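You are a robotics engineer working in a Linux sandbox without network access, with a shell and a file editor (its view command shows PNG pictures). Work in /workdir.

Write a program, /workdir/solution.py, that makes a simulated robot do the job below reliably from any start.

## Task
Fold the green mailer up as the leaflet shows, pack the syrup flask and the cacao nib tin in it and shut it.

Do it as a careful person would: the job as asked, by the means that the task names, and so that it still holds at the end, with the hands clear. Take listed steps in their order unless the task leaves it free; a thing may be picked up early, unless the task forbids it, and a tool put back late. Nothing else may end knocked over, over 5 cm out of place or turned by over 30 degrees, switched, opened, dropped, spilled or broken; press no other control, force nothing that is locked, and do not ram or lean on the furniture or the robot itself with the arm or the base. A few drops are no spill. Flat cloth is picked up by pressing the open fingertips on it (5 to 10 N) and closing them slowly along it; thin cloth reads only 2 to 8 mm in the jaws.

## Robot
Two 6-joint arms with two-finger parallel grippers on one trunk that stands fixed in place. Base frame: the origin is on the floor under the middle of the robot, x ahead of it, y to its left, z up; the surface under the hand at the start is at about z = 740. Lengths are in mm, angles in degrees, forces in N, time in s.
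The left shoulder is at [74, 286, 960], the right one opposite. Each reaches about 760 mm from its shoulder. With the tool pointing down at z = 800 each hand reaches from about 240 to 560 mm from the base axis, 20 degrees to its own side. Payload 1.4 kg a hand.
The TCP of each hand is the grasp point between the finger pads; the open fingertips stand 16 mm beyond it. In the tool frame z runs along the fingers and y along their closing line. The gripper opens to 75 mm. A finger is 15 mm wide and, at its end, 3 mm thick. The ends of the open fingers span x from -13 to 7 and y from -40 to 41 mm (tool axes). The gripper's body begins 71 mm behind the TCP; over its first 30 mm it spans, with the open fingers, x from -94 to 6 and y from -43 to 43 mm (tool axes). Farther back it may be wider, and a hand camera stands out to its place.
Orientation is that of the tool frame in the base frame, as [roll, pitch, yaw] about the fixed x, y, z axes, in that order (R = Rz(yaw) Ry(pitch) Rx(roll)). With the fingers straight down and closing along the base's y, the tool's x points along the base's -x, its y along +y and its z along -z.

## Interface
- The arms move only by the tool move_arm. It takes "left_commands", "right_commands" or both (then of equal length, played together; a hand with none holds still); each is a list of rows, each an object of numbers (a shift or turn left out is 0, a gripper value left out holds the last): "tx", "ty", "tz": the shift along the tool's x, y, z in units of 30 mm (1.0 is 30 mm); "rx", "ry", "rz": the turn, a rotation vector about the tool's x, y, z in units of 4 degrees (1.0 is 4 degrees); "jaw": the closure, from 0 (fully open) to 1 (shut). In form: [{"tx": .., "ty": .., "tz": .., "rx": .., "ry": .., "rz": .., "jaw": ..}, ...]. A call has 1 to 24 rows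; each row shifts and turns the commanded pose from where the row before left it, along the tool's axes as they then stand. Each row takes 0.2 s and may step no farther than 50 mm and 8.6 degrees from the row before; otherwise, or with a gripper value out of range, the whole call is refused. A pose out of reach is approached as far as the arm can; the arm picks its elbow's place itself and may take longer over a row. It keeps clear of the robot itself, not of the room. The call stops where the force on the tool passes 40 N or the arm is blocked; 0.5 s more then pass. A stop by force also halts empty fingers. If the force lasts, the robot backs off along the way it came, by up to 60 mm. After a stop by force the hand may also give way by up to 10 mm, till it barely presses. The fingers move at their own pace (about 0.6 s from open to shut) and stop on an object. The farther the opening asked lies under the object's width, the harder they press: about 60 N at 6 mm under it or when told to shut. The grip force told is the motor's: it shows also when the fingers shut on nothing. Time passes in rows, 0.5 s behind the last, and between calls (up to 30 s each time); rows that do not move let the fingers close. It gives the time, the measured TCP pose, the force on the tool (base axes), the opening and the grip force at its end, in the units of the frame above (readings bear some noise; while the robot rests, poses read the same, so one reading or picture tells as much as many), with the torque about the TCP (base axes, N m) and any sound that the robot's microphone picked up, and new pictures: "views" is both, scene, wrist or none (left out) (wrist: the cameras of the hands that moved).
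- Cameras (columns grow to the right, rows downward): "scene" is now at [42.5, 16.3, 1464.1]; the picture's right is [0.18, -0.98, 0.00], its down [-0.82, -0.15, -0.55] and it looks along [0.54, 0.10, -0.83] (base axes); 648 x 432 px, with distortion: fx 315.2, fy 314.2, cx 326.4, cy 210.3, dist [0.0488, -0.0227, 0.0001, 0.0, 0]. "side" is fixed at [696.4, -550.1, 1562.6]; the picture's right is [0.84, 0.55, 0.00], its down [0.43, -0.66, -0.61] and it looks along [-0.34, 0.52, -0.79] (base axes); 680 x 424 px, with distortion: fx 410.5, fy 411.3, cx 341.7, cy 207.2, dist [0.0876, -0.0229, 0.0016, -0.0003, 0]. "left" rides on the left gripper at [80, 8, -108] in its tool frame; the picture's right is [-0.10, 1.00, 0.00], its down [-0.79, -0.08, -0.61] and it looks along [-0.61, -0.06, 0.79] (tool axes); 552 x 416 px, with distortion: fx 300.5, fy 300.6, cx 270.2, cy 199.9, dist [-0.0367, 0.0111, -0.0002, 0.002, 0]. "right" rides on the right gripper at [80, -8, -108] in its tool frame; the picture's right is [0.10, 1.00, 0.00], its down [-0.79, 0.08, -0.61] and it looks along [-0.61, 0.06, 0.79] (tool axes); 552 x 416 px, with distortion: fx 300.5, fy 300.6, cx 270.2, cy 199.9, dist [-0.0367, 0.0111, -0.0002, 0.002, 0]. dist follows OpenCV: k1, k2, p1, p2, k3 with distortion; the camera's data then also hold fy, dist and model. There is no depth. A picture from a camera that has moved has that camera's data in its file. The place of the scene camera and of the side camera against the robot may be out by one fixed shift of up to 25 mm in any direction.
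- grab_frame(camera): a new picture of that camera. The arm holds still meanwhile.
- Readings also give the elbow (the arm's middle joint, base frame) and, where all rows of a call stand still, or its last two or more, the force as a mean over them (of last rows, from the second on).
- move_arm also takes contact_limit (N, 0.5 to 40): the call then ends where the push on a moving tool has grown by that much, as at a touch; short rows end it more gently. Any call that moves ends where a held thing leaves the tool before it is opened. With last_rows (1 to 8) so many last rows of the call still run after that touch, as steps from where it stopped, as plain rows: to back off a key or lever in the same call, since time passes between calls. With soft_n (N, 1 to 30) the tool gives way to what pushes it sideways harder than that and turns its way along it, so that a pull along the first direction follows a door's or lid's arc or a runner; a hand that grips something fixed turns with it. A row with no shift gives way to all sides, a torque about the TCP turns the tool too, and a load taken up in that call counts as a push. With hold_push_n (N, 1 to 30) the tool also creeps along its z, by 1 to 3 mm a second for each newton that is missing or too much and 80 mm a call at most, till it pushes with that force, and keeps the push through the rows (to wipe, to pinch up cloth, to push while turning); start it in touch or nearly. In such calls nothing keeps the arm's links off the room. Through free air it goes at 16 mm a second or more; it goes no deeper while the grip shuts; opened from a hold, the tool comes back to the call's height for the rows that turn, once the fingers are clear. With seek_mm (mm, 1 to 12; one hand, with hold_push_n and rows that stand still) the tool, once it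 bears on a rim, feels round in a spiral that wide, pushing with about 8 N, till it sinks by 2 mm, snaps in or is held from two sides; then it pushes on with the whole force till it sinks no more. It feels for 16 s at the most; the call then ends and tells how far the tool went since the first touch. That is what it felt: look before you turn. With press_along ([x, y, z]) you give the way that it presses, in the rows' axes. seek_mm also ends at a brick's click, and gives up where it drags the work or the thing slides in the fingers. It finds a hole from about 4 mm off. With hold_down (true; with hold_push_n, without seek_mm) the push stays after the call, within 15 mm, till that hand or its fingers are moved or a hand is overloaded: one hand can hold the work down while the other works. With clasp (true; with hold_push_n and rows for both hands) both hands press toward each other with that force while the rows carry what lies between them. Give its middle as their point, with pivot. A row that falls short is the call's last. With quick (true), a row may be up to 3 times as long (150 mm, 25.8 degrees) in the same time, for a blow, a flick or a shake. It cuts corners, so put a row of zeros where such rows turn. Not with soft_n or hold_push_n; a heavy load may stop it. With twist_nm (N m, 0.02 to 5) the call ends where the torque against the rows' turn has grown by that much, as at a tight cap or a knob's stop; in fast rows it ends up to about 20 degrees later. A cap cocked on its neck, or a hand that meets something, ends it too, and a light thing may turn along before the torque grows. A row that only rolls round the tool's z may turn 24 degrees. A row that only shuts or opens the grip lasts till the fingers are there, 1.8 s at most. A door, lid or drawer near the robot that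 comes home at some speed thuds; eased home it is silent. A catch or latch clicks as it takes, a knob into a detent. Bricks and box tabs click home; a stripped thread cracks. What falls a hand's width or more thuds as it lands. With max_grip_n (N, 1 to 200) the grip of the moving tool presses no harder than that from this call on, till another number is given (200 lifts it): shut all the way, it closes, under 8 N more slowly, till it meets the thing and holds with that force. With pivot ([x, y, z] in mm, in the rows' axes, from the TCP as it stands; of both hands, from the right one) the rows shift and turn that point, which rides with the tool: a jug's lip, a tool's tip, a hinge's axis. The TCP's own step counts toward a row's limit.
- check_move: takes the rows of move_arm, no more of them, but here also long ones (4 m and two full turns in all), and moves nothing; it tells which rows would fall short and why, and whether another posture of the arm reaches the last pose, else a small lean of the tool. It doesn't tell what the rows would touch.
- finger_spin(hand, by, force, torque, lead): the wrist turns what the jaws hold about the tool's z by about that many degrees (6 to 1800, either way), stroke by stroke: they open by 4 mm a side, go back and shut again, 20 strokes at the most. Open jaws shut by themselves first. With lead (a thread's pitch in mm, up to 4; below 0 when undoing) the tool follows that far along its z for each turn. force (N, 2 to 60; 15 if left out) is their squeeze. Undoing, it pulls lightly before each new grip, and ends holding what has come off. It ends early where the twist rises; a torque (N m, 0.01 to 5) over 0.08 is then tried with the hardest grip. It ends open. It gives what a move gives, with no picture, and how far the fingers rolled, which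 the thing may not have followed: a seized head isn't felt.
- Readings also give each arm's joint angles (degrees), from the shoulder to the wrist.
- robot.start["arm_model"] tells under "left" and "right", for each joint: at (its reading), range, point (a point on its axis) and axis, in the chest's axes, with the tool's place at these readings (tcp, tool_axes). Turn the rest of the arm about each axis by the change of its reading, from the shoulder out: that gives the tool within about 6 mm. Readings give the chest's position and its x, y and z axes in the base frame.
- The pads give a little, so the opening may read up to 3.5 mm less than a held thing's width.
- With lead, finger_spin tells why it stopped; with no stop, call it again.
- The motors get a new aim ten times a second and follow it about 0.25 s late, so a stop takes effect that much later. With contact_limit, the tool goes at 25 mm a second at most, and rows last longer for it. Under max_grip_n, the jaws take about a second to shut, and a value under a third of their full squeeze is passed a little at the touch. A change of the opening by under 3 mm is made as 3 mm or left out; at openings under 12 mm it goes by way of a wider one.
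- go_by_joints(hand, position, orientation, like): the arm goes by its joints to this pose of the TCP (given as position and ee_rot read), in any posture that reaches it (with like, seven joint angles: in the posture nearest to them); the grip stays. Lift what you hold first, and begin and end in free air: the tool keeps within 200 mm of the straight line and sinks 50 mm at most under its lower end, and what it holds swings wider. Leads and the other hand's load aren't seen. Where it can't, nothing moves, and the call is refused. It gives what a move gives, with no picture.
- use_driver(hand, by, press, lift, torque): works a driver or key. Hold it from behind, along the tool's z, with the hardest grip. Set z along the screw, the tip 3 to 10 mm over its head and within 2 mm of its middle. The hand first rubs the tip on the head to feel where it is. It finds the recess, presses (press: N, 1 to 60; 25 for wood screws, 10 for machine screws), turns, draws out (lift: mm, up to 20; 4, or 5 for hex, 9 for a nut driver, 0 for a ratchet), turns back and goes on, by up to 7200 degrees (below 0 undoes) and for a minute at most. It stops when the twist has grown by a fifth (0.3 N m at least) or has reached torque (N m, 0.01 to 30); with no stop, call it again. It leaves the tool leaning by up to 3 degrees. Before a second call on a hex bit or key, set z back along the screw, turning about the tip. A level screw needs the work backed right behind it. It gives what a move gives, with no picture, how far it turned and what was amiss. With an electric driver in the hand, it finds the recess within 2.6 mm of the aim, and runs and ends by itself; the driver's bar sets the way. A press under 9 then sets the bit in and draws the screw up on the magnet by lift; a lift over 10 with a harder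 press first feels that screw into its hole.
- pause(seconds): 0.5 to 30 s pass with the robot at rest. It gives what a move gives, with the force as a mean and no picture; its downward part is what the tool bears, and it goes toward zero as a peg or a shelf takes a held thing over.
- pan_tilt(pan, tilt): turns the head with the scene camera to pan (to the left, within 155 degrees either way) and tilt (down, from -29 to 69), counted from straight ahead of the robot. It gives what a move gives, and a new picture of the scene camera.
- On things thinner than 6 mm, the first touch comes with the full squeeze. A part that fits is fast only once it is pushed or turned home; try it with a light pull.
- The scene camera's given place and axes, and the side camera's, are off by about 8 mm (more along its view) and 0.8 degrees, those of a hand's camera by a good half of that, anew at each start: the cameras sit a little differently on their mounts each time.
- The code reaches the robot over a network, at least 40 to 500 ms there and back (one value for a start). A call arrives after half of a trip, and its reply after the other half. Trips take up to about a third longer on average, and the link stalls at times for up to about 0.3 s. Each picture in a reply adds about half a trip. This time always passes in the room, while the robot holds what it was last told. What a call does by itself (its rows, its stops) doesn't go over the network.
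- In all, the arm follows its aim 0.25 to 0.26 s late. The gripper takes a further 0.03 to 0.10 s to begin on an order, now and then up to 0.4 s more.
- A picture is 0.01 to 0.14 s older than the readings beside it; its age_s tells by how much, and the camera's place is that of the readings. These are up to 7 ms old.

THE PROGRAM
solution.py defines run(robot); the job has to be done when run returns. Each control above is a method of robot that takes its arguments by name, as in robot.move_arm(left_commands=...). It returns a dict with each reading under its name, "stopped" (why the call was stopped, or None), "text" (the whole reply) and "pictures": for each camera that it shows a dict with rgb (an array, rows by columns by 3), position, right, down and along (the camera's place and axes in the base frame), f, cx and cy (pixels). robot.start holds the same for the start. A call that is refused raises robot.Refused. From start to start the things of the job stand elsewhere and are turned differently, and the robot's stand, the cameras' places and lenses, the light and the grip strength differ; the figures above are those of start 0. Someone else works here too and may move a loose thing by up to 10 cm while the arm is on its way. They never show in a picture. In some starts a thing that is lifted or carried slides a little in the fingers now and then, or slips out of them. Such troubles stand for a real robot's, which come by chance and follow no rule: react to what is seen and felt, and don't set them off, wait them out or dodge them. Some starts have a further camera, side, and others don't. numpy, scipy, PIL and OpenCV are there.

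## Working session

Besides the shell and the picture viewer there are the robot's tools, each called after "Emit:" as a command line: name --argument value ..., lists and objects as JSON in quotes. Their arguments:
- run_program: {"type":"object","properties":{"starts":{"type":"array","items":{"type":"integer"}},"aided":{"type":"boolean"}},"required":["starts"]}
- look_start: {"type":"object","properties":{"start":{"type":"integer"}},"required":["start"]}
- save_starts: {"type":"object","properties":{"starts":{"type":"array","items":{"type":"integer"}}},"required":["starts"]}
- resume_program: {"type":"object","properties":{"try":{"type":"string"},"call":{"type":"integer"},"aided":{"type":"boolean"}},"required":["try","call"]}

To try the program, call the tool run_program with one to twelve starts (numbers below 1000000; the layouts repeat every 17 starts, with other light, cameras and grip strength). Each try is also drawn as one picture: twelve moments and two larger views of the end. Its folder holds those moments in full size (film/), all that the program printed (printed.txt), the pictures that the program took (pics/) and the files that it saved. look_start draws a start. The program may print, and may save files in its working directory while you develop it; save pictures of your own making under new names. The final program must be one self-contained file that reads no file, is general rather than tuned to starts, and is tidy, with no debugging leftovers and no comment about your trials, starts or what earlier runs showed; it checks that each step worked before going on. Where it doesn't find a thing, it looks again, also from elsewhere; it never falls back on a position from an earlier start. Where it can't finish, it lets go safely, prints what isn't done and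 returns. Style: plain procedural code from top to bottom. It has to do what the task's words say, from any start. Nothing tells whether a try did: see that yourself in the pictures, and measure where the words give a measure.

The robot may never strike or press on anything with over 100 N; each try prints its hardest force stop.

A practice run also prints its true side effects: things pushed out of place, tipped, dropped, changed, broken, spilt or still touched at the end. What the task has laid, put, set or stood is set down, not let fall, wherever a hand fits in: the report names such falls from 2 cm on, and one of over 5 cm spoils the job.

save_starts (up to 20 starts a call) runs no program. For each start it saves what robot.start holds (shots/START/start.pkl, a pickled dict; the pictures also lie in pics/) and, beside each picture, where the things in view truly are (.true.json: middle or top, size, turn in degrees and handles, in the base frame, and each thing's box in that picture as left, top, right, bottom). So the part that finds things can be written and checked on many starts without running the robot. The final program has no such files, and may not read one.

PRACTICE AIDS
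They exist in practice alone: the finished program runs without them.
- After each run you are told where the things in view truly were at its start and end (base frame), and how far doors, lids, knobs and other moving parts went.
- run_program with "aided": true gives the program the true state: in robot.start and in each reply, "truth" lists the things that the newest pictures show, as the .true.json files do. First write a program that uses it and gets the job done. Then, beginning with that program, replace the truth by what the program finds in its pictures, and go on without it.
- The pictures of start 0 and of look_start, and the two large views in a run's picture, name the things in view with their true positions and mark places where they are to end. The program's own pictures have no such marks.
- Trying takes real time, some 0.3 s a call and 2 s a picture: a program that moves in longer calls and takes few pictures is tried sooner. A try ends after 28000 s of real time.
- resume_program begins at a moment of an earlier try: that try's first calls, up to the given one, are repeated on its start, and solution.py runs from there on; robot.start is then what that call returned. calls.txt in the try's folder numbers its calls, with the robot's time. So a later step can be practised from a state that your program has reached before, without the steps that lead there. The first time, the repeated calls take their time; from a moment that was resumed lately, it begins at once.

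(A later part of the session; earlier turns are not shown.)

```bash
cd /workdir; cut -c1-210 runs/047_start1/out.txt | sed -n '18,400p'
```

```text
18 t50 measure_arms:78 r(2 21 97) lag(-2 -1 3) F(0 0 0) o0 | 
19 t52 measure_arms:78 r(91 0 71) lag(-1 0 -1) F(0 -1 0) o0 | 
20 t56 park:17 r(507 -154 209) lag(-1 -1 1) F(-1 0 1) o0 | 
  CAL [8, 8] [10, 10] rms 1.17 (371 27 -87) true (377 31 741 -87 0) cpu 1.8
== RESULT 0 measure_arms True | box=(377 31 741 -87 0) syrup=(363 335 751 62 0) cacao=(369 -333 750 85 0)
== STAGE 1 clear_item syrup flask call 21 t 56.0 real 269
22 t62 park:17 l(-480 -118 211) lag(0 0 -1) F(0 0 1) o0 r(521 -165 212) lag(-2 -1 -2) F(-1 -1 0) o0 | 
23   ITEM syrup flask (355 320 62) true (363 335 751 62 0)
24 t66 drag:131 l(-294 -4 124) lag(0 1 -2) F(0 -3 0) o0 | 
25 t67 drag:132 l(-294 -1 38) lag(1 -1 -1) F(-1 -2 1) o0 | 
26 t68 drag:133 l(-294 -2 24) lag(1 -1 -2) F(0 -1 8) o0 | 
27 t71 drag:135 l(-401 6 24) lag(2 -4 -2) F(2 0 7) o0 | syrup=(364 439 751 81 0)
28 t73 drag:138 l(-399 7 130) lag(-2 0 3) F(2 -2 -2) o0 | 
29 t75 park:17 l(-478 -117 205) lag(-1 -2 5) F(-1 1 0) o0 | 
30   ITEM syrup flask (360 423 79) true (364 439 751 81 0)
== RESULT 1 clear_item True | box=(377 31 741 -87 0) syrup=(364 439 751 81 0) cacao=(369 -333 750 85 0)
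== STAGE 2 clear_item cacao nib tin call 30 t 75.0 real 346
31   ITEM cacao nib tin (359 -337 -94) true (369 -333 750 85 0)
32 t79 drag:131 r(365 -33 122) lag(-2 4 -2) F(0 -2 0) o0 | 
33 t80 drag:132 r(364 -27 39) lag(-1 -1 -4) F(0 0 1) o0 | 
34 t82 drag:133 r(364 -27 22) lag(-1 -2 -2) F(-1 0 6) o0 | 
35 t84 drag:135 r(453 -31 21) lag(-2 -2 -1) F(-4 -1 9) o0 | cacao=(372 -418 750 72 0)
36 t86 drag:138 r(452 -31 131) lag(1 0 1) F(-1 1 -2) o0 | 
37 t88 park:17 r(520 -164 209) lag(0 -2 1) F(1 2 2) o0 | 
38   ITEM cacao nib tin (362 -422 71) true (372 -418 750 72 0)
== RESULT 2 clear_item True | box=(377 31 741 -87 0) syrup=(364 439 751 81 0) cacao=(372 -418 750 72 0)
== STAGE 3 raise_end_walls call 38 t 88.3 real 397
39 t91 park:17 l(-317 -69 193) lag(1 3 2) F(0 -1 0) o0 r(362 -101 195) lag(1 3 0) F(0 -1 0) o0 | 
40   SURVEY straighten:167 (371 27 -87) true (377 31 741 -87 0) amiss 0.00 cpu 0.2 | 
41 t95 drag:131 l(-152 -2 102) lag(2 2 1) F(0 -1 0) o0 r(154 -2 102) lag(-4 2 1) F(1 -2 -1) o0 | 
42 t97 drag:132 l(-150 0 18) lag(0 0 0) F(0 0 0) o0 r(150 3 21) lag(0 -3 -3) F(0 1 1) o0 | 
43 t98 drag:133 l(-150 2 5) lag(0 -2 -2) F(0 1 12) o0 r(152 3 4) lag(-2 -3 -2) F(0 -1 5) o0 | 
44 t100 drag:135 l(-126 -10 6) lag(2 -8 -3) F(-3 2 8) o0 r(173 -2 5) lag(3 -5 -3) F(-2 1 6) o0 | box=(370 12 742 -86 0)
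45 t101 drag:137 l(-121 -14 6) lag(-1 -13 -4) F(-2 3 8) o0 r(176 -3 6) lag(3 -7 -3) F(-3 2 6) o0 | box=(368 8 742 -85 0)
46 t103 drag:138 l(-121 -16 112) lag(0 2 4) F(-1 -1 0) o0 r(178 -9 110) lag(-1 6 5) F(0 -1 -2) o0 | 
47 t107 park:17 l(-316 -67 192) lag(-1 1 3) F(0 0 0) o0 r(361 -99 192) lag(1 1 3) F(0 -2 -2) o0 | 
48   SURVEY straighten:167 (362 4 -86) true (368 8 742 -85 0) amiss 0.00 cpu 0.4 | 
49 t112 lift_blank:233 l(0 0 43) lag(0 0 -3) F(0 0 1) o66 | 
50 t114 lift_blank:234 l(0 3 8) lag(0 -3 -3) F(1 1 13) o66 | box=(368 8 741 -85 0)
51 t117 scoop:214 r(247 -6 50) lag(-2 1 0) F(0 1 1) o40 | 
52 t118 scoop:215 r(246 -8 0) lag(-3 3 0) F(2 0 10) o40 | 
53 t121 scoop:217 r(235 -8 15) lag(0 3 1) F(3 0 0) o40 | Rlin=2 Rtop=2 Rwal=3
54 t123 scoop:219 r(245 -6 2) lag(-1 1 -1) F(0 0 5) o40 | Rwal=0
55 t126 scoop:221 r(217 -3 4) lag(-2 -2 -2) F(2 0 0) o40 | Rwal=4
56 t128 lift_blank:237 r(203 10 27) lag(-2 0 4) F(1 0 1) o40 | Rlin=5 Rtop=6 Rwal=11
57 t130 lift_blank:238 r(199 10 32) lag(2 0 -1) F(-1 0 -1) o2 | Rlin=8 Rtop=8
58 t133 lift_blank:244 l(-90 -108 329) lag(-3 -1 3) F(-2 1 -2) o75 | box=(368 8 742 -85 0)
59 t137 lift_blank:245 r(171 -47 218) lag(-1 2 4) F(0 -1 -2) o2 | box=(348 34 949 -95 47) Rlin=-2 Rtop=-2 back=3 Rwal=2
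60 t139 lift_blank:248 l(-74 -40 251) lag(0 3 -1) F(1 1 1) o75 | box=(348 34 949 -95 48)
61 t141 lift_blank:249 l(-74 -34 254) lag(1 3 2) F(-1 -1 -1) o2 | box=(358 33 958 -100 47) Rlin=0 Rtop=0 back=0 Rwal=6
62 t142 lift_blank:254 r(171 -46 221) lag(-1 1 1) F(0 0 0) o40 | Rwal=3
63 t147 lift_blank:255 r(377 -109 199) lag(0 1 1) F(0 2 2) o40 | 
64 t150 fold_back_wall:274 l(-20 -7 50) lag(-1 2 5) F(-2 -1 0) o2 | box=(376 -10 843 -44 65) back=43 front=5 lid=13
65 t154 fold_back_wall:276 l(-27 2 -3) lag(6 -7 3) F(-2 -3 14) o2 | box=(420 35 781 -43 139) Lwal=-2 back=137 front=-6 lid=2
66 t158 fold_back_wall:277 l(-18 -4 3) lag(-3 -1 -3) F(-4 -1 3) o2 | box=(368 -20 788 -44 54) Lwal=0 back=57 front=2 lid=0 Rwal=1
67 t159 fold_back_wall:278 l(-20 -5 0) lag(-1 -1 0) F(-1 0 0) o10 | box=(369 -19 788 -44 55)
68 t162 fold_front_wall:293 l(33 -65 117) lag(-1 0 4) F(1 0 -1) o10 | box=(366 -19 788 -44 55) back=55
69 t164 fold_front_wall:294 l(32 -65 117) lag(0 0 4) F(1 1 1) o2 | box=(365 -20 788 -44 54)
70 t166 fold_front_wall:296 l(-13 -26 -3) lag(-9 9 4) F(1 -1 3) o2 | box=(404 35 742 -44 0) front=86
71 t169 fold_front_wall:299 l(-21 -25 -3) lag(-1 8 5) F(2 0 7) o2 | box=(408 44 741 -45 0) Lfe=-2 front=137 Rfe=-2
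72 t173 fold_front_wall:300 l(-36 -41 -2) lag(2 1 4) F(-1 0 3) o2 | box=(380 8 741 -88 0) front=81
73 t174 fold_front_wall:303 l(-35 -40 -2) lag(1 0 3) F(0 1 0) o75 | front=70
74 t176 fold_front_wall:304 l(-36 -40 68) lag(2 0 3) F(3 1 0) o75 | 
75 t180 park:17 l(-333 -80 191) lag(-2 2 4) F(0 -2 0) o75 r(345 -79 195) lag(0 1 0) F(1 0 0) o40 | 
76   SURVEY raise_end_walls:316 (375 3 -89) true (380 8 741 -88 0) amiss 0.00 front 68/70 back 53/54 cpu 0.8 | 
== RESULT 3 raise_end_walls True | box=(380 8 741 -88 0) syrup=(364 439 751 81 0) cacao=(372 -418 750 72 0) Lfe=-1 back=54 front=70 Lwin=1 lid=-1 Rwal=1 Rfe=-1 tuck=1
== STAGE 4 straighten (368, 0, -90) (14, 20, 4) call 76 t 179.6 real 846
77   SURVEY straighten:167 (375 3 -89) true (380 8 741 -88 0) amiss 0.00 cpu 0.2 | 
== RESULT 4 straighten True | box=(380 8 741 -88 0) syrup=(364 439 751 81 0) cacao=(372 -418 750 72 0) Lfe=-1 back=54 front=70 Lwin=1 lid=-1 Rwal=1 Rfe=-1 tuck=1
== STAGE 5 fold_ears left call 77 t 179.6 real 851
78   SURVEY fold_ears:369 (375 3 -89) true (380 8 741 -88 0) amiss 0.00 Lbe 8/0 Lfe 0/-1 back 53/54 front 68/70 cpu 1.3 | 
79 t187 hold:333 r(40 -10 40) lag(1 0 0) F(0 0 1) o30 | 
80 t190 hold:334 r(34 -4 6) lag(5 1 -3) F(0 1 19) o30 | 
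81 t194 sweep_ear:359 l(-125 106 28) lag(-1 -3 -1) F(-1 1 0) o0 | 
82 t197 sweep_ear:361 l(-90 34 37) lag(-2 3 3) F(-1 0 -1) o0 | Lbe=103 back=62
83 t199 sweep_ear:362 l(-62 60 32) lag(3 -3 -1) F(-2 -1 2) o0 | Lbe=158 back=43
84 t202 sweep_ear:363 l(-200 19 76) lag(0 1 4) F(1 0 0) o0 | Lbe=82 back=47
85 t205 sweep_ear:359 l(-127 -103 24) lag(1 0 3) F(-1 1 -1) o0 | 
86 t208 sweep_ear:361 l(-91 -37 38) lag(0 2 1) F(-1 -1 0) o0 | Lfe=100 front=68
87 t210 sweep_ear:362 l(-61 -62 29) lag(2 5 2) F(-1 -1 2) o0 | Lfe=163 front=54
88 t211 sweep_ear:362 l(-59 -61 29) lag(3 9 3) F(-1 0 1) o0 | 
89 t214 sweep_ear:363 l(-199 -23 78) lag(-1 3 2) F(0 -1 -1) o0 | Lfe=88
90   SURVEY fold_ears:375 (374 3 -89) true (380 8 741 -88 0) amiss 0.00 Lbe 83/82 Lfe 89/88 back 46/47 front 56/54 cpu 0.8 | 
91 t218 unhold:340 r(51 -30 146) lag(-1 2 4) F(1 -1 -2) o30 | 
92 t221 park:17 l(-339 -78 193) lag(0 0 2) F(-1 2 1) o0 r(339 -93 192) lag(2 3 3) F(0 0 1) o30 | 
== RESULT 5 fold_ears True | box=(380 8 741 -88 0) syrup=(364 439 751 81 0) cacao=(372 -418 750 72 0) Lfe=88 Lbe=82 back=47 front=54 Lwin=1 lid=-1 Rwal=1 Rfe=-1 tuck=1
== STAGE 6 fold_ears right call 92 t 221.4 real 984
93   SURVEY fold_ears:369 (374 3 -89) true (380 8 741 -88 0) amiss 0.00 Rbe -1/0 Rfe -2/-1 back 46/47 front 55/54 cpu 0.9 | 
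94 t226 hold:333 l(-52 -7 41) lag(1 0 -1) F(-1 1 1) o30 | 
95 t229 hold:334 l(-48 -3 6) lag(1 -1 -3) F(-2 -1 21) o30 | 
96 t234 sweep_ear:359 r(127 103 27) lag(-1 0 0) F(0 0 0) o0 | 
97 t237 sweep_ear:361 r(89 35 41) lag(3 3 -1) F(0 0 -1) o0 | Lbe=79 back=62 Rbe=101
98 t239 sweep_ear:362 r(62 61 33) lag(-3 -4 -1) F(2 -4 2) o0 | back=42 Rbe=155
99 t240 sweep_ear:362 r(60 64 34) lag(-4 -11 -2) F(1 0 0) o0 | Rbe=158
100 t243 sweep_ear:363 r(199 17 75) lag(1 3 5) F(0 1 0) o0 | back=47 Rbe=84
101 t245 sweep_ear:359 r(127 -104 24) lag(-1 1 3) F(0 0 -1) o0 | 
102 t248 sweep_ear:361 r(90 -37 40) lag(1 1 0) F(2 1 -1) o0 | front=67 Rfe=99
103 t250 sweep_ear:362 r(60 -60 30) lag(-1 3 2) F(1 0 2) o0 | front=54 Rfe=165
104 t254 sweep_ear:363 r(197 -23 77) lag(3 3 3) F(0 -2 0) o0 | Rfe=86
105   SURVEY fold_ears:375 (374 4 -89) true (380 8 741 -88 0) amiss 0.00 Rbe 86/84 Rfe 88/86 back 45/47 front 56/54 cpu 0.6 | 
106 t257 unhold:340 l(-64 -24 146) lag(0 5 4) F(-1 -1 -1) o30 | 
107 t261 park:17 l(-336 -79 193) lag(-2 2 2) F(-1 0 0) o30 r(340 -91 195) lag(2 -1 0) F(0 -1 -1) o0 | 
== RESULT 6 fold_ears True | box=(380 8 741 -88 0) syrup=(364 439 751 81 0) cacao=(372 -418 750 72 0) Lfe=88 Lbe=79 back=47 front=54 lid=-1 Rbe=84 Rwal=1 Rfe=86 tuck=1
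== STAGE 7 crease_right_wall call 107 t 260.6 real 1106
108   SURVEY crease_right_wall:404 (374 3 -89) true (380 8 741 -88 0) amiss 0.00 Rwal 1/1 back 45/47 front 56/54 cpu 0.4 | 
109 t265 hold:333 l(-52 -8 39) lag(2 1 1) F(0 1 1) o30 | 
110 t267 hold:334 l(-49 -4 5) lag(3 1 -2) F(-1 1 22) o29 | 
111 t270 scoop:214 r(246 -2 52) lag(-1 -3 -2) F(0 -1 1) o40 | 
112 t271 scoop:215 r(244 -5 1) lag(-1 0 -1) F(1 0 8) o40 | 
113 t274 scoop:217 r(235 -8 15) lag(0 3 2) F(3 0 0) o40 | Rwal=5
114 t276 scoop:219 r(245 -7 1) lag(-1 2 0) F(1 -1 6) o40 | Rwal=2
115 t279 scoop:221 r(213 -7 4) lag(2 2 -1) F(3 1 3) o40 | Rtop=2 Rwal=6
116 t281 raise_door:397 r(176 -6 28) lag(-2 1 1) F(-2 -2 -2) o75 | Rlin=5 Rtop=6 Rwal=17
117 t285 raise_door:398 r(67 -9 53) lag(-5 4 2) F(5 -3 1) o75 | Rlin=1 Rtop=1 back=44 front=49 Rbe=146 Rwal=119 Rfe=155
118 t286 raise_door:398 r(65 -8 53) lag(-8 3 2) F(5 -1 1) o75 | back=42 front=46 Rwal=121
119 t289 crease_right_wall:407 r(215 -7 121) lag(3 2 3) F(0 0 -1) o75 | back=46 front=54 Rbe=84 Rwal=61 Rfe=87
120 t292 unhold:340 l(-64 -23 147) lag(0 3 3) F(0 -2 -1) o30 | 
121 t294 park:17 l(-337 -76 194) lag(-1 0 1) F(0 0 1) o30 r(339 -90 196) lag(2 -1 -1) F(1 1 0) o75 | 
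122   SURVEY crease_right_wall:412 (374 3 -89) true (380 8 741 -88 0) amiss 0.00 Rwal 61/61 back 44/46 front 56/55 Rfe 89/87 Rbe 86/84 cpu 0.7 | 
== RESULT 7 crease_right_wall True | box=(380 8 741 -88 0) syrup=(364 439 751 81 0) cacao=(372 -418 750 72 0) Lfe=88 Lbe=79 back=46 front=55 lid=-1 Rbe=84 Rwal=61 Rfe=87 tuck=1
== STAGE 8 close_right_wall call 122 t 294.4 real 1220
123   SURVEY close_right_wall:528 (374 3 -89) true (380 8 741 -88 0) amiss 0.00 back 44/46 front 55/55 Lfe 90/88 Lbe 82/79 Rwal 60/61 Rtop -1/0 Rlin 3/0 cpu 1.2 | 
124 t301 hold:333 r(38 -8 44) lag(4 -1 -4) F(-1 0 0) o30 | 
125 t304 hold:334 r(33 -4 6) lag(5 0 -3) F(0 1 21) o30 | box=(380 7 741 -88 0)
126 t306 close_right_wall:534 l(-121 0 124) lag(1 0 1) F(-1 1 0) o30 | 
127 t308 draw_wall:423 l(-75 60 100) lag(1 3 0) F(0 3 -1) o24 | 
128 t310 draw_wall:424 l(-76 64 72) lag(2 -1 -2) F(-1 1 6) o24 | back=43
129 t312 draw_wall:425 l(-75 14 62) lag(1 12 4) F(-2 -1 6) o24 | back=86 lid=-2
130 t314 draw_wall:427 l(-75 10 94) lag(0 4 3) F(0 0 -1) o24 | back=66
131 t316 draw_wall:423 l(-76 -51 97) lag(2 3 3) F(0 0 -1) o24 | 
132 t318 draw_wall:424 l(-74 -43 73) lag(0 -5 -3) F(0 1 5) o24 | Lfe=90 front=59
133 t319 draw_wall:425 l(-74 -19 66) lag(0 -7 0) F(1 0 4) o24 | front=79
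134 t321 draw_wall:427 l(-76 -23 94) lag(2 4 6) F(0 0 0) o24 | Lfe=88 front=71
135 t323 close_end_walls:438 l(-73 -4 95) lag(1 4 3) F(0 -1 0) o75 | 
136 t324 close_end_walls:439 l(-72 -1 81) lag(0 1 1) F(0 0 0) o75 | 
137 t326 close_end_walls:440 l(-74 3 70) lag(2 -3 -2) F(-1 0 12) o75 | back=64 front=73
138 t327 close_end_walls:442 l(-75 3 66) lag(3 -3 0) F(-2 -1 16) o50 | back=74 front=81 lid=0
139 t328 close_end_walls:443 l(-75 2 60) lag(3 -2 2) F(0 -3 19) o29 | Lfe=85 Lbe=75 back=84 front=86
140 t330 close_end_walls:444 l(-77 5 57) lag(5 -5 1) F(-1 -2 21) o18 | back=88 lid=-8 Rbe=86
141   SURVEY close_right_wall:540 (374 2 -89) true (380 7 741 -88 0) amiss 0.00 back 82/88 front 85/85 cpu 0.6 | 
142 t333 unhold:340 r(51 -28 145) lag(-1 0 5) F(1 0 -2) o30 | box=(380 7 742 -88 0) lid=-1
143 t335 close_right_wall:548 r(213 -16 162) lag(2 2 3) F(1 0 -1) o30 | 
144 t337 roll_wall:516 r(236 -14 30) lag(-1 0 2) F(-2 -2 1) o20 | Rwal=59
145 t340 wrap:470 r(123 -14 51) lag(2 0 -1) F(1 1 0) o58 | Rbe=90 Rwal=90 Rfe=90
146 t342 wrap:471 r(97 -16 53) lag(2 2 1) F(2 2 2) o58 | box=(380 7 743 -88 1) Rlin=11 Lwal=2 Rtop=50
147 t344 wrap:472 r(99 -26 50) lag(-1 12 5) F(1 -2 2) o58 | box=(380 7 741 -88 0) Rlin=20 Lfe=83 Rtop=96 Lbe=73
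148 t347 wrap:473 r(96 -16 14) lag(0 2 -1) F(0 1 4) o32 | Rlin=63
149 t348 wrap:474 r(96 -17 13) lag(0 3 0) F(0 -1 0) o35 | box=(380 7 742 -88 0)
150 t350 wrap:477 r(90 -16 14) lag(1 2 -1) F(0 -1 1) o8 | box=(380 8 742 -88 0) Rlin=111 Rtop=69
151 t352 sink_tabs:491 r(85 -13 13) lag(6 -1 0) F(-2 3 18) o8 | box=(380 8 741 -88 0)
152 t354 sink_tabs:493 r(85 -13 12) lag(6 -1 1) F(-1 2 17) o9 | Rlin=105 Rtop=76
153 t355 sink_tabs:493 r(84 -12 12) lag(7 -2 1) F(0 2 16) o9 | Rlin=100 Rtop=80 !! click, click
154 t357 sink_tabs:493 r(84 -13 8) lag(7 -1 5) F(-3 4 11) o9 | 
155 t359 sink_tabs:494 r(89 -6 18) lag(1 -2 -3) F(0 -1 0) o30 | box=(381 8 742 -88 0)
156 t362 sink_tabs:495 r(149 -12 129) lag(1 2 1) F(0 1 -1) o30 | 
157   SURVEY roll_wall:519 (365 6 -91) true (381 8 742 -88 0) amiss 0.08 Rwal 88/90 Rtop 31/80 Rlin 63/99 cpu 2.1 | 
158 t367 seat_wall:503 r(65 0 100) lag(1 -3 0) F(1 1 1) o0 | 
159 t371 seat_wall:504 r(64 2 72) lag(2 -5 0) F(-2 3 24) o0 | box=(380 8 741 -88 0) Rlin=88 Rtop=93
160 t375 seat_wall:505 r(148 -14 128) lag(2 4 2) F(-2 -2 0) o0 | box=(380 8 742 -88 0)
161 t377 close_right_wall:550 l(-57 0 61) lag(1 0 3) F(0 1 3) o19 | box=(377 4 741 -88 0) Lfe=93 Lwal=0 Lbe=88 front=88
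162 t380 close_right_wall:551 l(-150 -4 127) lag(0 4 3) F(1 -3 0) o19 | box=(376 4 741 -87 0) Lfe=88 Lbe=82
163 t383 park:17 l(-334 -80 191) lag(1 0 4) F(0 2 0) o19 r(345 -68 197) lag(2 -3 -2) F(0 2 0) o0 | 
== RESULT 8 close_right_wall True | box=(376 4 741 -87 0) syrup=(364 439 751 81 0) cacao=(372 -418 750 72 0) Rlin=88 Lfe=88 Rtop=92 Lbe=82 back=89 front=88 lid=-1 Rbe=90 Rwal=90 Rfe=90 tuck=1
== STAGE 9 close_left_wall call 163 t 382.9 real 1561
164   SURVEY close_left_wall:557 (371 0 -88) true (376 4 741 -87 0) amiss 0.00 Lwal -1/0 Ltop 4/0 Llin -0/0 back 89/89 front 87/88 Lfe 85/88 Lbe 86/82 cpu 1.5 | 
165 t388 close_left_wall:562 r(87 -7 38) lag(3 -1 -2) F(-1 0 1) o44 | box=(377 4 742 -87 1)
166 t390 close_left_wall:563 r(88 -7 37) lag(2 -1 -1) F(1 0 1) o9 | box=(378 7 742 -87 1) Rtop=91
167 t391 close_left_wall:564 r(85 -4 37) lag(5 -4 -1) F(-2 -2 13) o9 | box=(378 7 742 -87 0)
168 t393 scoop:214 l(-247 -5 48) lag(2 0 2) F(0 1 2) o40 | 
169 t395 scoop:215 l(-247 -8 1) lag(4 3 -1) F(0 -1 0) o40 | box=(381 8 742 -87 0) !! stopped in row 3 (left hand): the force on the tool passed its limit at 40 N (the readings are from after the stop); the comm
  WITHDRAW stopped in row 3 (left hand): the force on the tool passed its limit at 40 N (the readings are from after the stop); the commanded pose is now the measured one
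171     
172 t397 withdraw:756 l(-221 5 9) lag(-8 -3 -3) F(2 0 2) o60 | 
< truncated lines 174-187 >
... | box=(397 21 742 -81 1) Llin=2 Ltop=2 Lwal=3
187 t426 scoop:219 l(-246 -6 2) lag(2 1 0) F(-2 0 6) o40 | Lwal=0
188 t429 scoop:221 l(-215 -5 3) lag(0 0 0) F(-1 0 0) o40 | box=(397 20 742 -81 0) Lwal=5
189 t431 raise_door:397 l(-177 -9 26) lag(3 4 3) F(-1 1 -2) o75 | box=(397 19 742 -81 0) Llin=6 Ltop=7 Lwal=16
190 t433 raise_door:398 l(-99 -3 63) lag(-1 -2 -2) F(-2 1 0) o75 | box=(398 19 742 -81 0) Llin=1 Ltop=1 Lwal=87 Lbe=89
191 t436 close_left_wall:569 l(-236 -5 99) lag(-1 0 2) F(2 -2 0) o75 | 
192   SURVEY close_left_wall:570 (392 14 -82) true (398 19 742 -81 0) amiss 0.00 Lwal 41/87 cpu 0.6 | 
193 t439 roll_wall:516 l(-234 -14 32) lag(-1 0 0) F(1 -1 1) o20 | box=(398 19 741 -81 0) Lwal=40
194 t442 wrap:470 l(-124 -13 49) lag(-1 -1 1) F(-1 0 0) o58 | Lfe=90 Lwal=89
195 t443 wrap:471 l(-99 -17 52) lag(0 3 2) F(-2 0 0) o58 | Llin=11 Ltop=49
196 t446 wrap:472 l(-100 -21 49) lag(2 7 6) F(-1 -3 0) o58 | Llin=18 Ltop=100
197 t449 wrap:473 l(-96 -15 14) lag(0 1 -1) F(1 0 2) o35 | Llin=58
198 t450 wrap:474 l(-97 -15 14) lag(1 1 -1) F(-1 -1 0) o35 | 
199 t452 wrap:477 l(-89 -14 14) lag(-2 0 -1) F(1 0 2) o8 | box=(399 17 741 -81 0) Llin=108 Ltop=73
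200 t454 sink_tabs:491 l(-87 -14 12) lag(-4 0 1) F(1 4 20) o8 | 
201 t456 sink_tabs:493 l(-87 -14 11) lag(-4 0 2) F(1 1 19) o9 | Llin=100 Ltop=80 !! click, click
202 t458 sink_tabs:493 l(-86 -13 12) lag(-5 -1 1) F(2 2 18) o9 | 
203 t459 sink_tabs:493 l(-86 -13 7) lag(-5 -1 6) F(1 1 15) o9 | 
204 t461 sink_tabs:494 l(-92 -9 14) lag(2 1 1) F(-1 0 1) o30 | 
205 t464 sink_tabs:495 l(-151 -8 130) lag(1 -2 0) F(1 -3 0) o30 | 
206   SURVEY roll_wall:519 (392 13 -83) true (399 17 741 -81 0) amiss 0.00 Lwal 90/90 Ltop 28/80 Llin 83/99 cpu 1.6 | 
207 t469 seat_wall:503 l(-66 -1 101) lag(0 -2 -1) F(-1 1 1) o0 | 
208 t473 seat_wall:504 l(-68 0 70) lag(2 -3 2) F(1 2 23) o0 | Llin=88 Ltop=93
209 t477 seat_wall:505 l(-149 -11 128) lag(-1 1 2) F(0 0 0) o0 | 
210 t478 close_left_wall:572 r(90 -12 36) lag(0 4 0) F(-1 0 0) o44 | box=(399 17 742 -81 0)
211 t480 close_left_wall:573 r(90 -12 123) lag(0 4 2) F(0 0 -1) o44 | box=(399 17 741 -81 0)
212 t482 park:17 l(-337 -58 194) lag(-1 -2 1) F(0 0 0) o0 r(332 -152 192) lag(5 6 3) F(-1 0 -2) o44 | 
== RESULT 9 close_left_wall True | box=(399 17 741 -81 0) syrup=(364 439 751 81 0) cacao=(372 -418 750 72 0) Llin=88 Ltop=92 Rlin=90 Lfe=90 Lwal=90 Rtop=90 Lbe=90 back=89 front=89 Lwin=-1 lid=-1 Rbe=90 Rwal=90 
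== STAGE 10 pack syrup flask call 212 t 482.3 real 2008
213   SURVEY pack:617 (396 13 -81) true (399 17 741 -81 0) amiss 0.00 cpu 0.3 | 
214 t485 park:17 l(-505 -91 209) lag(-1 -1 1) F(1 -1 -1) o0 r(478 -244 207) lag(4 3 3) F(-2 -1 0) o44 | 
215   ITEM syrup flask (360 423 79) true (364 439 751 81 0)
216 t489 pick:604 l(-411 26 56) lag(1 -1 -1) F(0 1 1) o75 | 
217   ITEM syrup flask (357 436 80) true (364 439 751 81 0)
218 t491 pick:609 l(-416 26 9) lag(-1 -1 -1) F(0 1 1) o75 | 
219 t492 pick:609 l(-418 25 9) lag(-1 -2 -2) F(0 0 0) o75 | 
220 t496 pick:610 l(-418 23 7) lag(-1 1 -1) F(0 1 0) o52 | syrup=(366 439 751 80 0)
221 t497 pack:627 l(-417 19 101) lag(-2 5 6) F(0 -1 -3) o52 | syrup=(364 439 845 80 1)
222 t503 pack:628 l(-212 -9 111) lag(2 1 3) F(0 0 0) o52 | syrup=(365 213 855 -72 6)
223 t504 pack:628 l(-202 -10 113) lag(2 0 2) F(2 1 -1) o52 | syrup=(365 204 857 -78 7)
224   SURVEY pack:629 (397 13 -81) true (399 17 741 -81 0) amiss 0.00 cpu 0.4 | syrup=(364 203 856 -78 7)
225 t506 pack:630 l(-2 -12 108) lag(2 3 2) F(-3 -2 -1) o52 | syrup=(394 4 851 -79 7)
226 t508 pack:631 l(0 -1 28) lag(0 4 0) F(0 0 -1) o52 | syrup=(404 4 770 -79 7)
227 t509 pack:631 l(-4 2 26) lag(4 4 2) F(-1 0 -1) o52 | syrup=(407 8 768 -79 7)
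228 t510 pack:631 l(0 4 27) lag(3 3 3) F(-1 -1 -2) o52 | box=(400 17 742 -81 0) syrup=(410 5 770 -79 8)
229 t512 pack:632 l(-1 4 15) lag(5 6 -1) F(-3 -1 4) o52 | box=(400 17 741 -81 0) syrup=(408 7 757 -79 7)
230 t513 pack:633 l(3 7 16) lag(1 2 -1) F(0 0 1) o60 | syrup=(409 7 754 -79 0)
231 t516 pack:634 l(-214 -10 142) lag(-1 -3 -1) F(1 2 1) o60 | 
232 t519 park:17 l(-338 -55 194) lag(-1 -1 1) F(1 -4 -1) o60 | 
== RESULT 10 pack True | box=(400 17 741 -81 0) syrup=(409 7 754 -79 0) cacao=(372 -418 750 72 0) Llin=88 Ltop=92 Rlin=90 Lfe=90 Lwal=90 Rtop=90 Lbe=90 back=89 front=89 Lwin=-1 lid=-2 Rbe=90 Rwal=90 Rfe=90
== STAGE 11 pack cacao nib tin call 233 t 519.3 real 2107
234   SURVEY pack:617 (397 13 -81) true (400 17 741 -81 0) amiss 0.00 cpu 0.3 | 
235 t522 park:17 l(-507 -91 210) lag(0 -2 0) F(0 1 1) o60 | 
236   ITEM cacao nib tin (362 -423 71) true (372 -418 750 72 0)
237 t526 pick:604 r(423 -104 57) lag(3 4 -2) F(0 1 1) o75 | 
238   ITEM cacao nib tin (356 -425 72) true (372 -418 750 72 0)
239 t529 pick:609 r(424 -103 11) lag(2 0 -3) F(1 0 1) o75 | 
240 t530 pick:609 r(424 -105 7) lag(4 2 -2) F(0 0 0) o75 | 
241 t531 pick:609 r(426 -103 7) lag(4 2 -1) F(-1 0 -1) o75 | 
242 t534 pick:610 r(427 -103 7) lag(4 2 -1) F(0 0 1) o52 | cacao=(373 -418 750 72 0)
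243 t535 pack:627 r(425 -106 104) lag(5 5 2) F(-1 1 -1) o52 | cacao=(371 -419 848 72 1)
244 t538 pack:628 r(201 -10 116) lag(-1 4 0) F(0 -2 -1) o52 | cacao=(428 -180 860 98 8)
245   SURVEY pack:629 (397 13 -81) true (400 17 741 -81 0) amiss 0.00 cpu 0.2 | 
246 t541 pack:630 r(1 -8 112) lag(-1 3 -1) F(2 -3 -2) o52 | cacao=(396 17 854 98 8)
247 t542 pack:631 r(-4 2 55) lag(4 1 -5) F(0 -1 0) o52 | box=(400 17 742 -81 0) cacao=(404 22 796 98 8)
248 t543 pack:631 r(0 3 50) lag(3 1 -5) F(1 -2 0) o52 | cacao=(405 19 791 98 8) lid=-3
249 t545 pack:632 r(2 1 37) lag(1 5 -8) F(0 1 5) o52 | box=(400 17 741 -81 0) cacao=(404 16 779 98 7)
250 t546 pack:633 r(1 3 37) lag(2 3 -9) F(0 -1 0) o60 | cacao=(403 16 775 98 0)
251 t549 pack:634 r(213 -10 140) lag(2 0 0) F(-1 2 0) o60 | lid=-1
252 t553 park:17 r(331 -160 195) lag(2 1 0) F(1 2 1) o60 | 
== RESULT 11 pack True | box=(400 17 741 -81 0) syrup=(409 7 754 -79 0) cacao=(403 16 775 98 0) Llin=88 Ltop=92 Rlin=90 Lfe=90 Lwal=90 Rtop=90 Lbe=90 back=89 front=89 Lwin=-1 lid=-1 Rbe=90 Rwal=90 Rfe=90
== STAGE 12 fold_wings call 253 t 553.1 real 2189
254   SURVEY fold_wings:685 (397 13 -81) true (400 17 741 -81 0) amiss 0.00 Lwin 0/-1 Rwin 0/0 cpu 1.1 | 
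255 t560 crease_wings:651 l(-173 56 165) lag(1 1 1) F(0 -1 1) o52 r(171 53 168) lag(1 3 -2) F(-2 -4 0) o50 | 
256 t562 crease_wings:652 l(-116 59 134) lag(-2 -2 -5) F(0 2 1) o52 r(117 55 126) lag(1 2 2) F(1 -1 1) o50 | 
257 t564 crease_wings:653 l(-118 55 129) lag(0 2 -1) F(-1 -1 0) o2 r(117 55 130) lag(1 2 -2) F(0 0 1) o2 | box=(402 18 741 -81 0) syrup=(411 7 754 -79 0) cacao=(404 17 775 97 0)
258 t568 crease_wings:659 l(-70 27 130) lag(4 -3 -2) F(-2 0 0) o2 r(107 31 129) lag(1 0 0) F(0 1 -2) o2 | box=(394 6 742 -90 0) syrup=(401 -6 754 -88 0) cacao=(397 4 775 89 0) Lwin=116 Rwin=45
259 t573 crease_wings:659 l(-101 31 130) lag(1 -5 -1) F(-1 0 -1) o2 r(68 23 130) lag(-2 1 -2) F(3 -1 0) o2 | box=(394 7 741 -92 0) syrup=(400 -5 754 -90 0) cacao=(396 6 775 87 0) Lwin=63 Rwin=114
260 t576 crease_wings:659 l(-101 31 130) lag(1 -6 -1) F(-1 1 -1) o2 r(101 27 130) lag(-1 -1 -1) F(0 1 -2) o2 | box=(395 7 742 -91 0) syrup=(402 -5 754 -89 0) cacao=(398 6 775 88 0) Rwin=60
261 t577 crease_wings:660 l(-101 28 128) lag(1 -3 0) F(0 1 0) o30 r(100 26 130) lag(0 0 -1) F(0 1 -1) o30 | box=(395 7 741 -91 0) Lwin=60 Rwin=58
262 t578 crease_wings:661 l(-121 -9 163) lag(-1 -4 -3) F(0 1 0) o30 r(120 -13 160) lag(2 0 -1) F(-1 1 0) o30 | 
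263   SURVEY fold_wings:688 (388 2 -91) true (395 7 741 -91 0) amiss 0.00 Lwin 62/60 Rwin 60/58 cpu 0.9 | 
264 t584 squeeze_wings:675 l(-152 20 132) lag(2 0 1) F(0 -2 0) o54 r(149 15 133) lag(1 4 -1) F(1 0 0) o54 | 
265 t585 squeeze_wings:676 l(-112 22 132) lag(0 -2 1) F(-1 3 -1) o54 r(111 19 133) lag(1 1 -1) F(0 0 0) o54 | 
266 t587 squeeze_wings:677 l(-67 14 136) lag(-7 2 -3) F(-1 -1 1) o54 r(66 12 140) lag(8 4 -8) F(1 0 -1) o54 | box=(399 7 741 -90 0) syrup=(405 -5 754 -88 0) cacao=(401 5 775 88 0) Lwin=112 lid=-3 Rwin=113
267 t591 squeeze_wings:678 l(-44 51 134) lag(3 2 -1) F(-3 -1 0) o8 r(44 50 138) lag(-3 2 -6) F(3 0 2) o7 | box=(397 9 741 -91 0) syrup=(404 -3 754 -88 0) cacao=(400 7 775 88 0) back=90 Lwin=172 lid=0 Rwin=172
268 t593 squeeze_wings:680 l(-80 17 129) lag(0 -1 4) F(0 0 0) o54 r(77 16 133) lag(3 -1 0) F(0 1 -1) o54 | box=(399 10 741 -91 0) syrup=(405 -3 754 -89 0) cacao=(401 8 775 88 0) Lwin=104 Rwin=102
269 t595 squeeze_wings:681 l(-168 16 131) lag(-2 2 1) F(2 -2 -1) o54 r(168 15 134) lag(2 3 -1) F(-2 -3 0) o54 | Lwin=93 Rwin=93
270   SURVEY fold_wings:692 (395 5 -92) true (399 10 741 -91 0) amiss 0.00 Lwin 95/93 Rwin 95/93 cpu 0.4 | 
271 t600 park:17 l(-331 -114 194) lag(-1 0 1) F(0 0 0) o54 r(344 -97 195) lag(3 1 0) F(0 -1 0) o54 | front=90
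== RESULT 12 fold_wings True | box=(399 10 741 -91 0) syrup=(405 -3 754 -89 0) cacao=(401 8 775 88 0) Llin=88 Ltop=92 Rlin=90 Lfe=90 Lwal=90 Rtop=90 Lbe=90 back=90 front=90 Lwin=93 lid=-1 Rbe=90 Rwal=90 Rfe=90 
== STAGE 13 crease_tuck call 271 t 599.7 real 2415
272   SURVEY crease_tuck:705 (394 5 -92) true (399 10 741 -91 0) amiss 0.00 tuck -2/0 cpu 0.5 | 
273 t605 crease_tuck:706 r(68 55 273) lag(0 1 -4) F(-1 2 2) o50 | 
274 t606 crease_tuck:707 r(40 56 219) lag(0 1 -4) F(-1 2 1) o50 | 
275 t608 crease_tuck:708 r(40 56 218) lag(0 1 -4) F(1 0 1) o2 | 
276 t612 crease_tuck:709 r(39 135 149) lag(1 2 -4) F(2 -3 9) o2 | box=(418 10 777 -90 40) syrup=(449 -2 768 -90 40) cacao=(462 7 784 90 40) lid=3 tuck=118
277 t615 crease_tuck:711 r(41 28 200) lag(-1 0 -2) F(-1 1 2) o2 | box=(398 10 742 -92 1) syrup=(427 -2 754 -92 1) cacao=(428 7 775 88 1) lid=-2 tuck=62
278 t616 crease_tuck:712 r(41 27 199) lag(-1 1 -1) F(0 0 1) o40 | box=(398 10 741 -92 0) syrup=(426 -2 754 -92 0) cacao=(427 7 775 88 0)
279 t618 crease_tuck:713 r(190 -11 225) lag(2 1 -3) F(-1 1 1) o40 | 
280   SURVEY crease_tuck:715 (393 5 -92) true (398 10 741 -92 0) amiss 0.02 tuck 60/61 cpu 0.7 | 
== RESULT 13 crease_tuck True | box=(398 10 741 -92 0) syrup=(426 -2 754 -92 0) cacao=(427 7 775 88 0) Llin=88 Ltop=92 Rlin=90 Lfe=90 Lwal=90 Rtop=90 Lbe=90 back=89 front=91 Lwin=93 lid=-1 Rbe=90 Rwal=90 Rfe=90
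== STAGE 14 shut_lid call 280 t 617.9 real 2483
281 t623 shut_lid:726 r(-2 14 225) lag(-1 0 -5) F(0 1 0) o68 | 
282 t625 shut_lid:728 r(-2 4 176) lag(-1 -5 1) F(0 0 3) o68 | cacao=(426 7 775 88 0) lid=8 tuck=90
283 t626 shut_lid:729 r(0 5 159) lag(-3 1 1) F(1 -4 2) o68 | lid=10 tuck=114
284 t628 shut_lid:730 r(-2 3 155) lag(-1 2 2) F(-1 1 2) o46 | tuck=120
285 t629 shut_lid:731 r(-3 -13 144) lag(0 2 0) F(2 0 3) o46 | lid=19
286 t630 shut_lid:731 r(-3 -26 131) lag(0 2 -3) F(1 2 3) o46 | box=(397 10 741 -91 0) syrup=(425 -2 754 -91 0) cacao=(425 7 775 89 0) lid=30
287 t632 shut_lid:731 r(-3 -38 113) lag(0 5 -4) F(2 0 6) o46 | lid=43
288 t633 shut_lid:731 r(-3 -45 93) lag(0 8 -3) F(0 0 5) o46 | syrup=(426 -2 754 -91 0) cacao=(425 8 775 89 0) lid=56 tuck=118
289 t634 shut_lid:731 r(-3 -47 75) lag(0 11 1) F(1 0 5) o46 | box=(399 11 741 -91 0) syrup=(427 -1 754 -92 0) cacao=(427 9 775 88 0) lid=69 tuck=116
290 t636 shut_lid:739 r(3 -16 84) lag(-6 9 9) F(-1 2 1) o53 | box=(396 10 741 -91 0) syrup=(424 -2 754 -91 0) cacao=(424 8 775 89 0) lid=81 tuck=98
291 t638 shut_lid:740 r(4 -14 80) lag(-7 5 7) F(1 -1 2) o66 | box=(395 10 741 -91 0) syrup=(423 -2 754 -91 0) cacao=(423 8 775 89 0) lid=83 tuck=96
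292 t640 shut_lid:742 r(-1 -13 73) lag(-3 -1 -4) F(2 0 15) o66 | lid=91 tuck=88
293 t642 shut_lid:743 r(-3 -22 145) lag(0 8 5) F(0 1 -1) o66 | 
294 t645 park:17 r(345 -94 193) lag(4 3 2) F(-1 0 -1) o66 | 
295   SURVEY shut_lid:745 (388 5 -92) true (395 10 741 -91 0) amiss 0.03 lid 73/91 tuck 5/88 cpu 0.9 | 
== RESULT 14 shut_lid False | box=(395 10 741 -91 0) syrup=(423 -2 754 -91 0) cacao=(423 8 775 89 0) Llin=88 Ltop=92 Rlin=90 Lfe=90 Lwal=90 Rtop=90 Lbe=90 back=91 front=89 Lwin=93 lid=91 Rbe=90 Rwal=90 Rfe=90 R
296 t652 shut_lid:726 r(-3 15 226) lag(0 -1 -6) F(1 -1 -1) o69 | 
297 t654 shut_lid:728 r(1 1 170) lag(-4 -2 7) F(1 -1 -1) o69 | 
298 t656 shut_lid:729 r(4 6 142) lag(-7 0 18) F(1 -2 1) o69 | 
299 t657 shut_lid:729 r(1 8 157) lag(-4 -2 20) F(2 -5 -1) o69 | 
300 t658 shut_lid:730 r(4 7 142) lag(-7 -1 15) F(0 2 1) o46 | 
301 t659 shut_lid:730 r(5 3 156) lag(-8 2 17) F(0 0 -1) o46 | 
302 t661 shut_lid:731 r(4 -24 131) lag(-7 13 13) F(0 3 0) o46 | 
303 t662 shut_lid:731 r(0 -32 124) lag(-8 17 15) F(-1 3 0) o46 | 
304 t663 shut_lid:731 r(1 -41 106) lag(-12 21 18) F(-1 3 0) o46 | 
305 t665 shut_lid:731 r(-2 -43 92) lag(-12 22 20) F(-1 1 1) o46 | 
306 t666 shut_lid:731 r(-2 -44 76) lag(-13 21 21) F(-1 2 1) o46 | 
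307 t668 shut_lid:739 r(11 -23 70) lag(-14 21 21) F(1 -1 1) o52 | 
308 t669 shut_lid:740 r(11 -23 70) lag(-15 19 16) F(1 -3 0) o66 | 
309 t671 shut_lid:742 r(5 -20 71) lag(-9 10 -2) F(4 -1 17) o65 | 
310 t673 shut_lid:743 r(-1 -19 145) lag(-3 10 5) F(0 1 -1) o66 | 
311 t677 park:17 r(346 -91 193) lag(2 4 2) F(0 2 -1) o66 | 
312   SURVEY shut_lid:745 (388 6 -92) true (395 10 741 -91 0) amiss 0.04 lid 72/92 tuck 6/88 cpu 1.1 | 
== RESULT 14 shut_lid False | box=(395 10 741 -91 0) syrup=(423 -2 754 -91 0) cacao=(423 8 775 89 0) Llin=88 Ltop=92 Rlin=90 Lfe=90 Lwal=90 Rtop=90 Lbe=90 back=91 front=89 Lwin=93 lid=92 Rbe=90 Rwal=90 Rfe=90 R
313 t683 shut_lid:726 r(-2 12 223) lag(-1 2 -2) F(1 -4 -1) o69 | 
314 t686 shut_lid:728 r(0 -1 169) lag(-3 0 8) F(0 -1 1) o69 | 
315 t687 shut_lid:729 r(2 7 144) lag(-5 -1 16) F(1 -4 0) o69 | 
316 t688 shut_lid:729 r(2 6 153) lag(-5 0 23) F(-1 0 -1) o69 | 
317 t689 shut_lid:729 r(2 7 159) lag(-5 0 23) F(0 -1 -2) o69 | 
318 t691 shut_lid:730 r(2 5 142) lag(-5 0 15) F(-1 2 0) o46 | 
319 t692 shut_lid:730 r(3 3 153) lag(-6 2 20) F(-1 1 -1) o46 | 
320 t693 shut_lid:730 r(4 2 157) lag(-7 3 21) F(1 -1 0) o46 | 
321 t694 shut_lid:731 r(3 -24 132) lag(-6 13 12) F(-1 2 0) o46 | 
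322 t696 shut_lid:731 r(0 -32 125) lag(-8 17 14) F(-2 3 0) o46 | 
323 t697 shut_lid:731 r(1 -40 106) lag(-11 21 17) F(-1 1 1) o46 | 
324 t698 shut_lid:731 r(-1 -43 91) lag(-12 22 19) F(-1 1 0) o46 | 
325 t699 shut_lid:731 r(-1 -45 76) lag(-14 23 21) F(-1 2 0) o46 | 
326 t701 shut_lid:739 r(11 -25 70) lag(-13 21 21) F(1 0 1) o53 | 
327 t702 shut_lid:740 r(14 -27 68) lag(-16 21 18) F(1 -1 0) o66 | 
328 t704 shut_lid:742 r(7 -22 70) lag(-9 12 -1) F(2 0 15) o66 | 
329 t706 shut_lid:743 r(0 -22 145) lag(-2 11 5) F(-1 2 0) o66 | box=(396 11 741 -91 0) syrup=(424 -1 754 -91 0)
330 t710 park:17 r(345 -91 194) lag(3 4 1) F(-1 -1 -1) o66 | 
331   SURVEY shut_lid:745 (389 6 -92) true (396 11 741 -91 0) amiss 0.04 lid 74/92 tuck 1/88 cpu 1.0 | 
== RESULT 14 shut_lid False | box=(396 11 741 -91 0) syrup=(424 -1 754 -91 0) cacao=(423 8 775 89 0) Llin=88 Ltop=92 Rlin=90 Lfe=90 Lwal=90 Rtop=90 Lbe=90 back=91 front=89 Lwin=93 lid=92 Rbe=90 Rwal=90 Rfe=90 R
  WITHDRAW stopped in row 3 (left hand): the force on the tool passed its limit at 40 N (the readings are from after the stop); the commanded pose is now the measured one
333     
334 t713 withdraw:761 l(-331 -106 196) lag(0 -2 -1) F(0 0 0) o54 | 
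335 t714 withdraw:761 r(346 -91 195) lag(3 2 0) F(-1 -1 0) o66 | 
== END t 714.0 real 2741
```

```bash
cd /workdir; ls runs | tail -12; ls runs/047_start13; grep -rh "as far as the arm can" runs/*/printed.txt runs/*/out.txt runs/*/calls.txt 2>/dev/null | cut -c1-600 | sort | uniq | head -8; echo; grep -h RESEAT runs/047*/out.txt | head -20; head -5 runs/047_start13/calls.txt | cut -c1-300
```

```text
046_start3
046_start4
046_start5
046_start6
046_start7
046_start8
047_start1
047_start10
047_start13
047_start2
047_start5
047_start6
calls.txt
film
film.png
out.txt
pics
printed.txt
rec.pkl
s0.state
s1.state
s2.state
s3.state
s4.state
s5.state
s6.state
s7.state
s8.state
solution.py
   >> ['left hand out of reach, approached as far as the arm can: row 1 (row 1: joint 4 at its end (1 is at the shoulder); short by 11.0 mm and 1.0 degrees)']
   >> ['left hand out of reach, approached as far as the arm can: row 1 (row 1: joint 4 at its end (1 is at the shoulder); short by 21.0 mm and 3.0 degrees)']
   >> ['left hand out of reach, approached as far as the arm can: row 2 (row 2: joint 4 at its end (1 is at the shoulder); short by 19.0 mm and 0.0 degrees)']
   >> ['right hand out of reach, approached as far as the arm can: row 1 (row 1: joint 4 at its end (1 is at the shoulder); short by 26.0 mm and 4.0 degrees)']
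   >> ['right hand out of reach, approached as far as the arm can: row 4 (row 4: joint 4 at its end (1 is at the shoulder); short by 11.0 mm and 1.0 degrees)']
45 t 67.5 w115 | l tip [ -34.9 -136.8   20.9] lag [0. 0. 0.] F [-0.7  0.7  0.7] o 0.0 | box(377,31,741,-87,t0) hed as far as the arm can: row 5 (row 5: the arm would meet the robot's body; short by 4.0 mm and 0.0 degrees)
down t 108.2 | l tip [ -25.2 -138.8   23.6] aim [ -25.2 -138.8   23.6] F [ 0.9 -0.5 -0.3] o 0.0 | box(382,35,741,-88,t0) fw=1 left hand out of reach, approached as far as the arm can: row 1 (row 1: the arm would meet the robot's body; short by 8.0 mm and 6.0 degrees)
down t 144.9 | l [-242.5    4.7    0.4] lag [0. 0. 0.] F [-0.2 -0.7  4. ] o 40 | r [ 46.2 -14.5   5.6] lag [0. 0. 0.] F [ 0.4  1.  21.8] o 30 | box(351,9,741,-92,t0) bw=65 fw=70 lfe=12 rfe=11 row=2 hed as far as the arm can: row 9 (row 9: the arm would meet the robot's body; short by 4.0 mm and 1.0 degrees)

172 t398 RESEAT right (3 2 -9) (0 -1 0) (0 1 -2) (0 0 0) None
1 3.7 s move_arm
2 5.2 s pan_tilt
3 10.9 s move_arm
4 13.8 s move_arm
5 16.6 s move_arm
```

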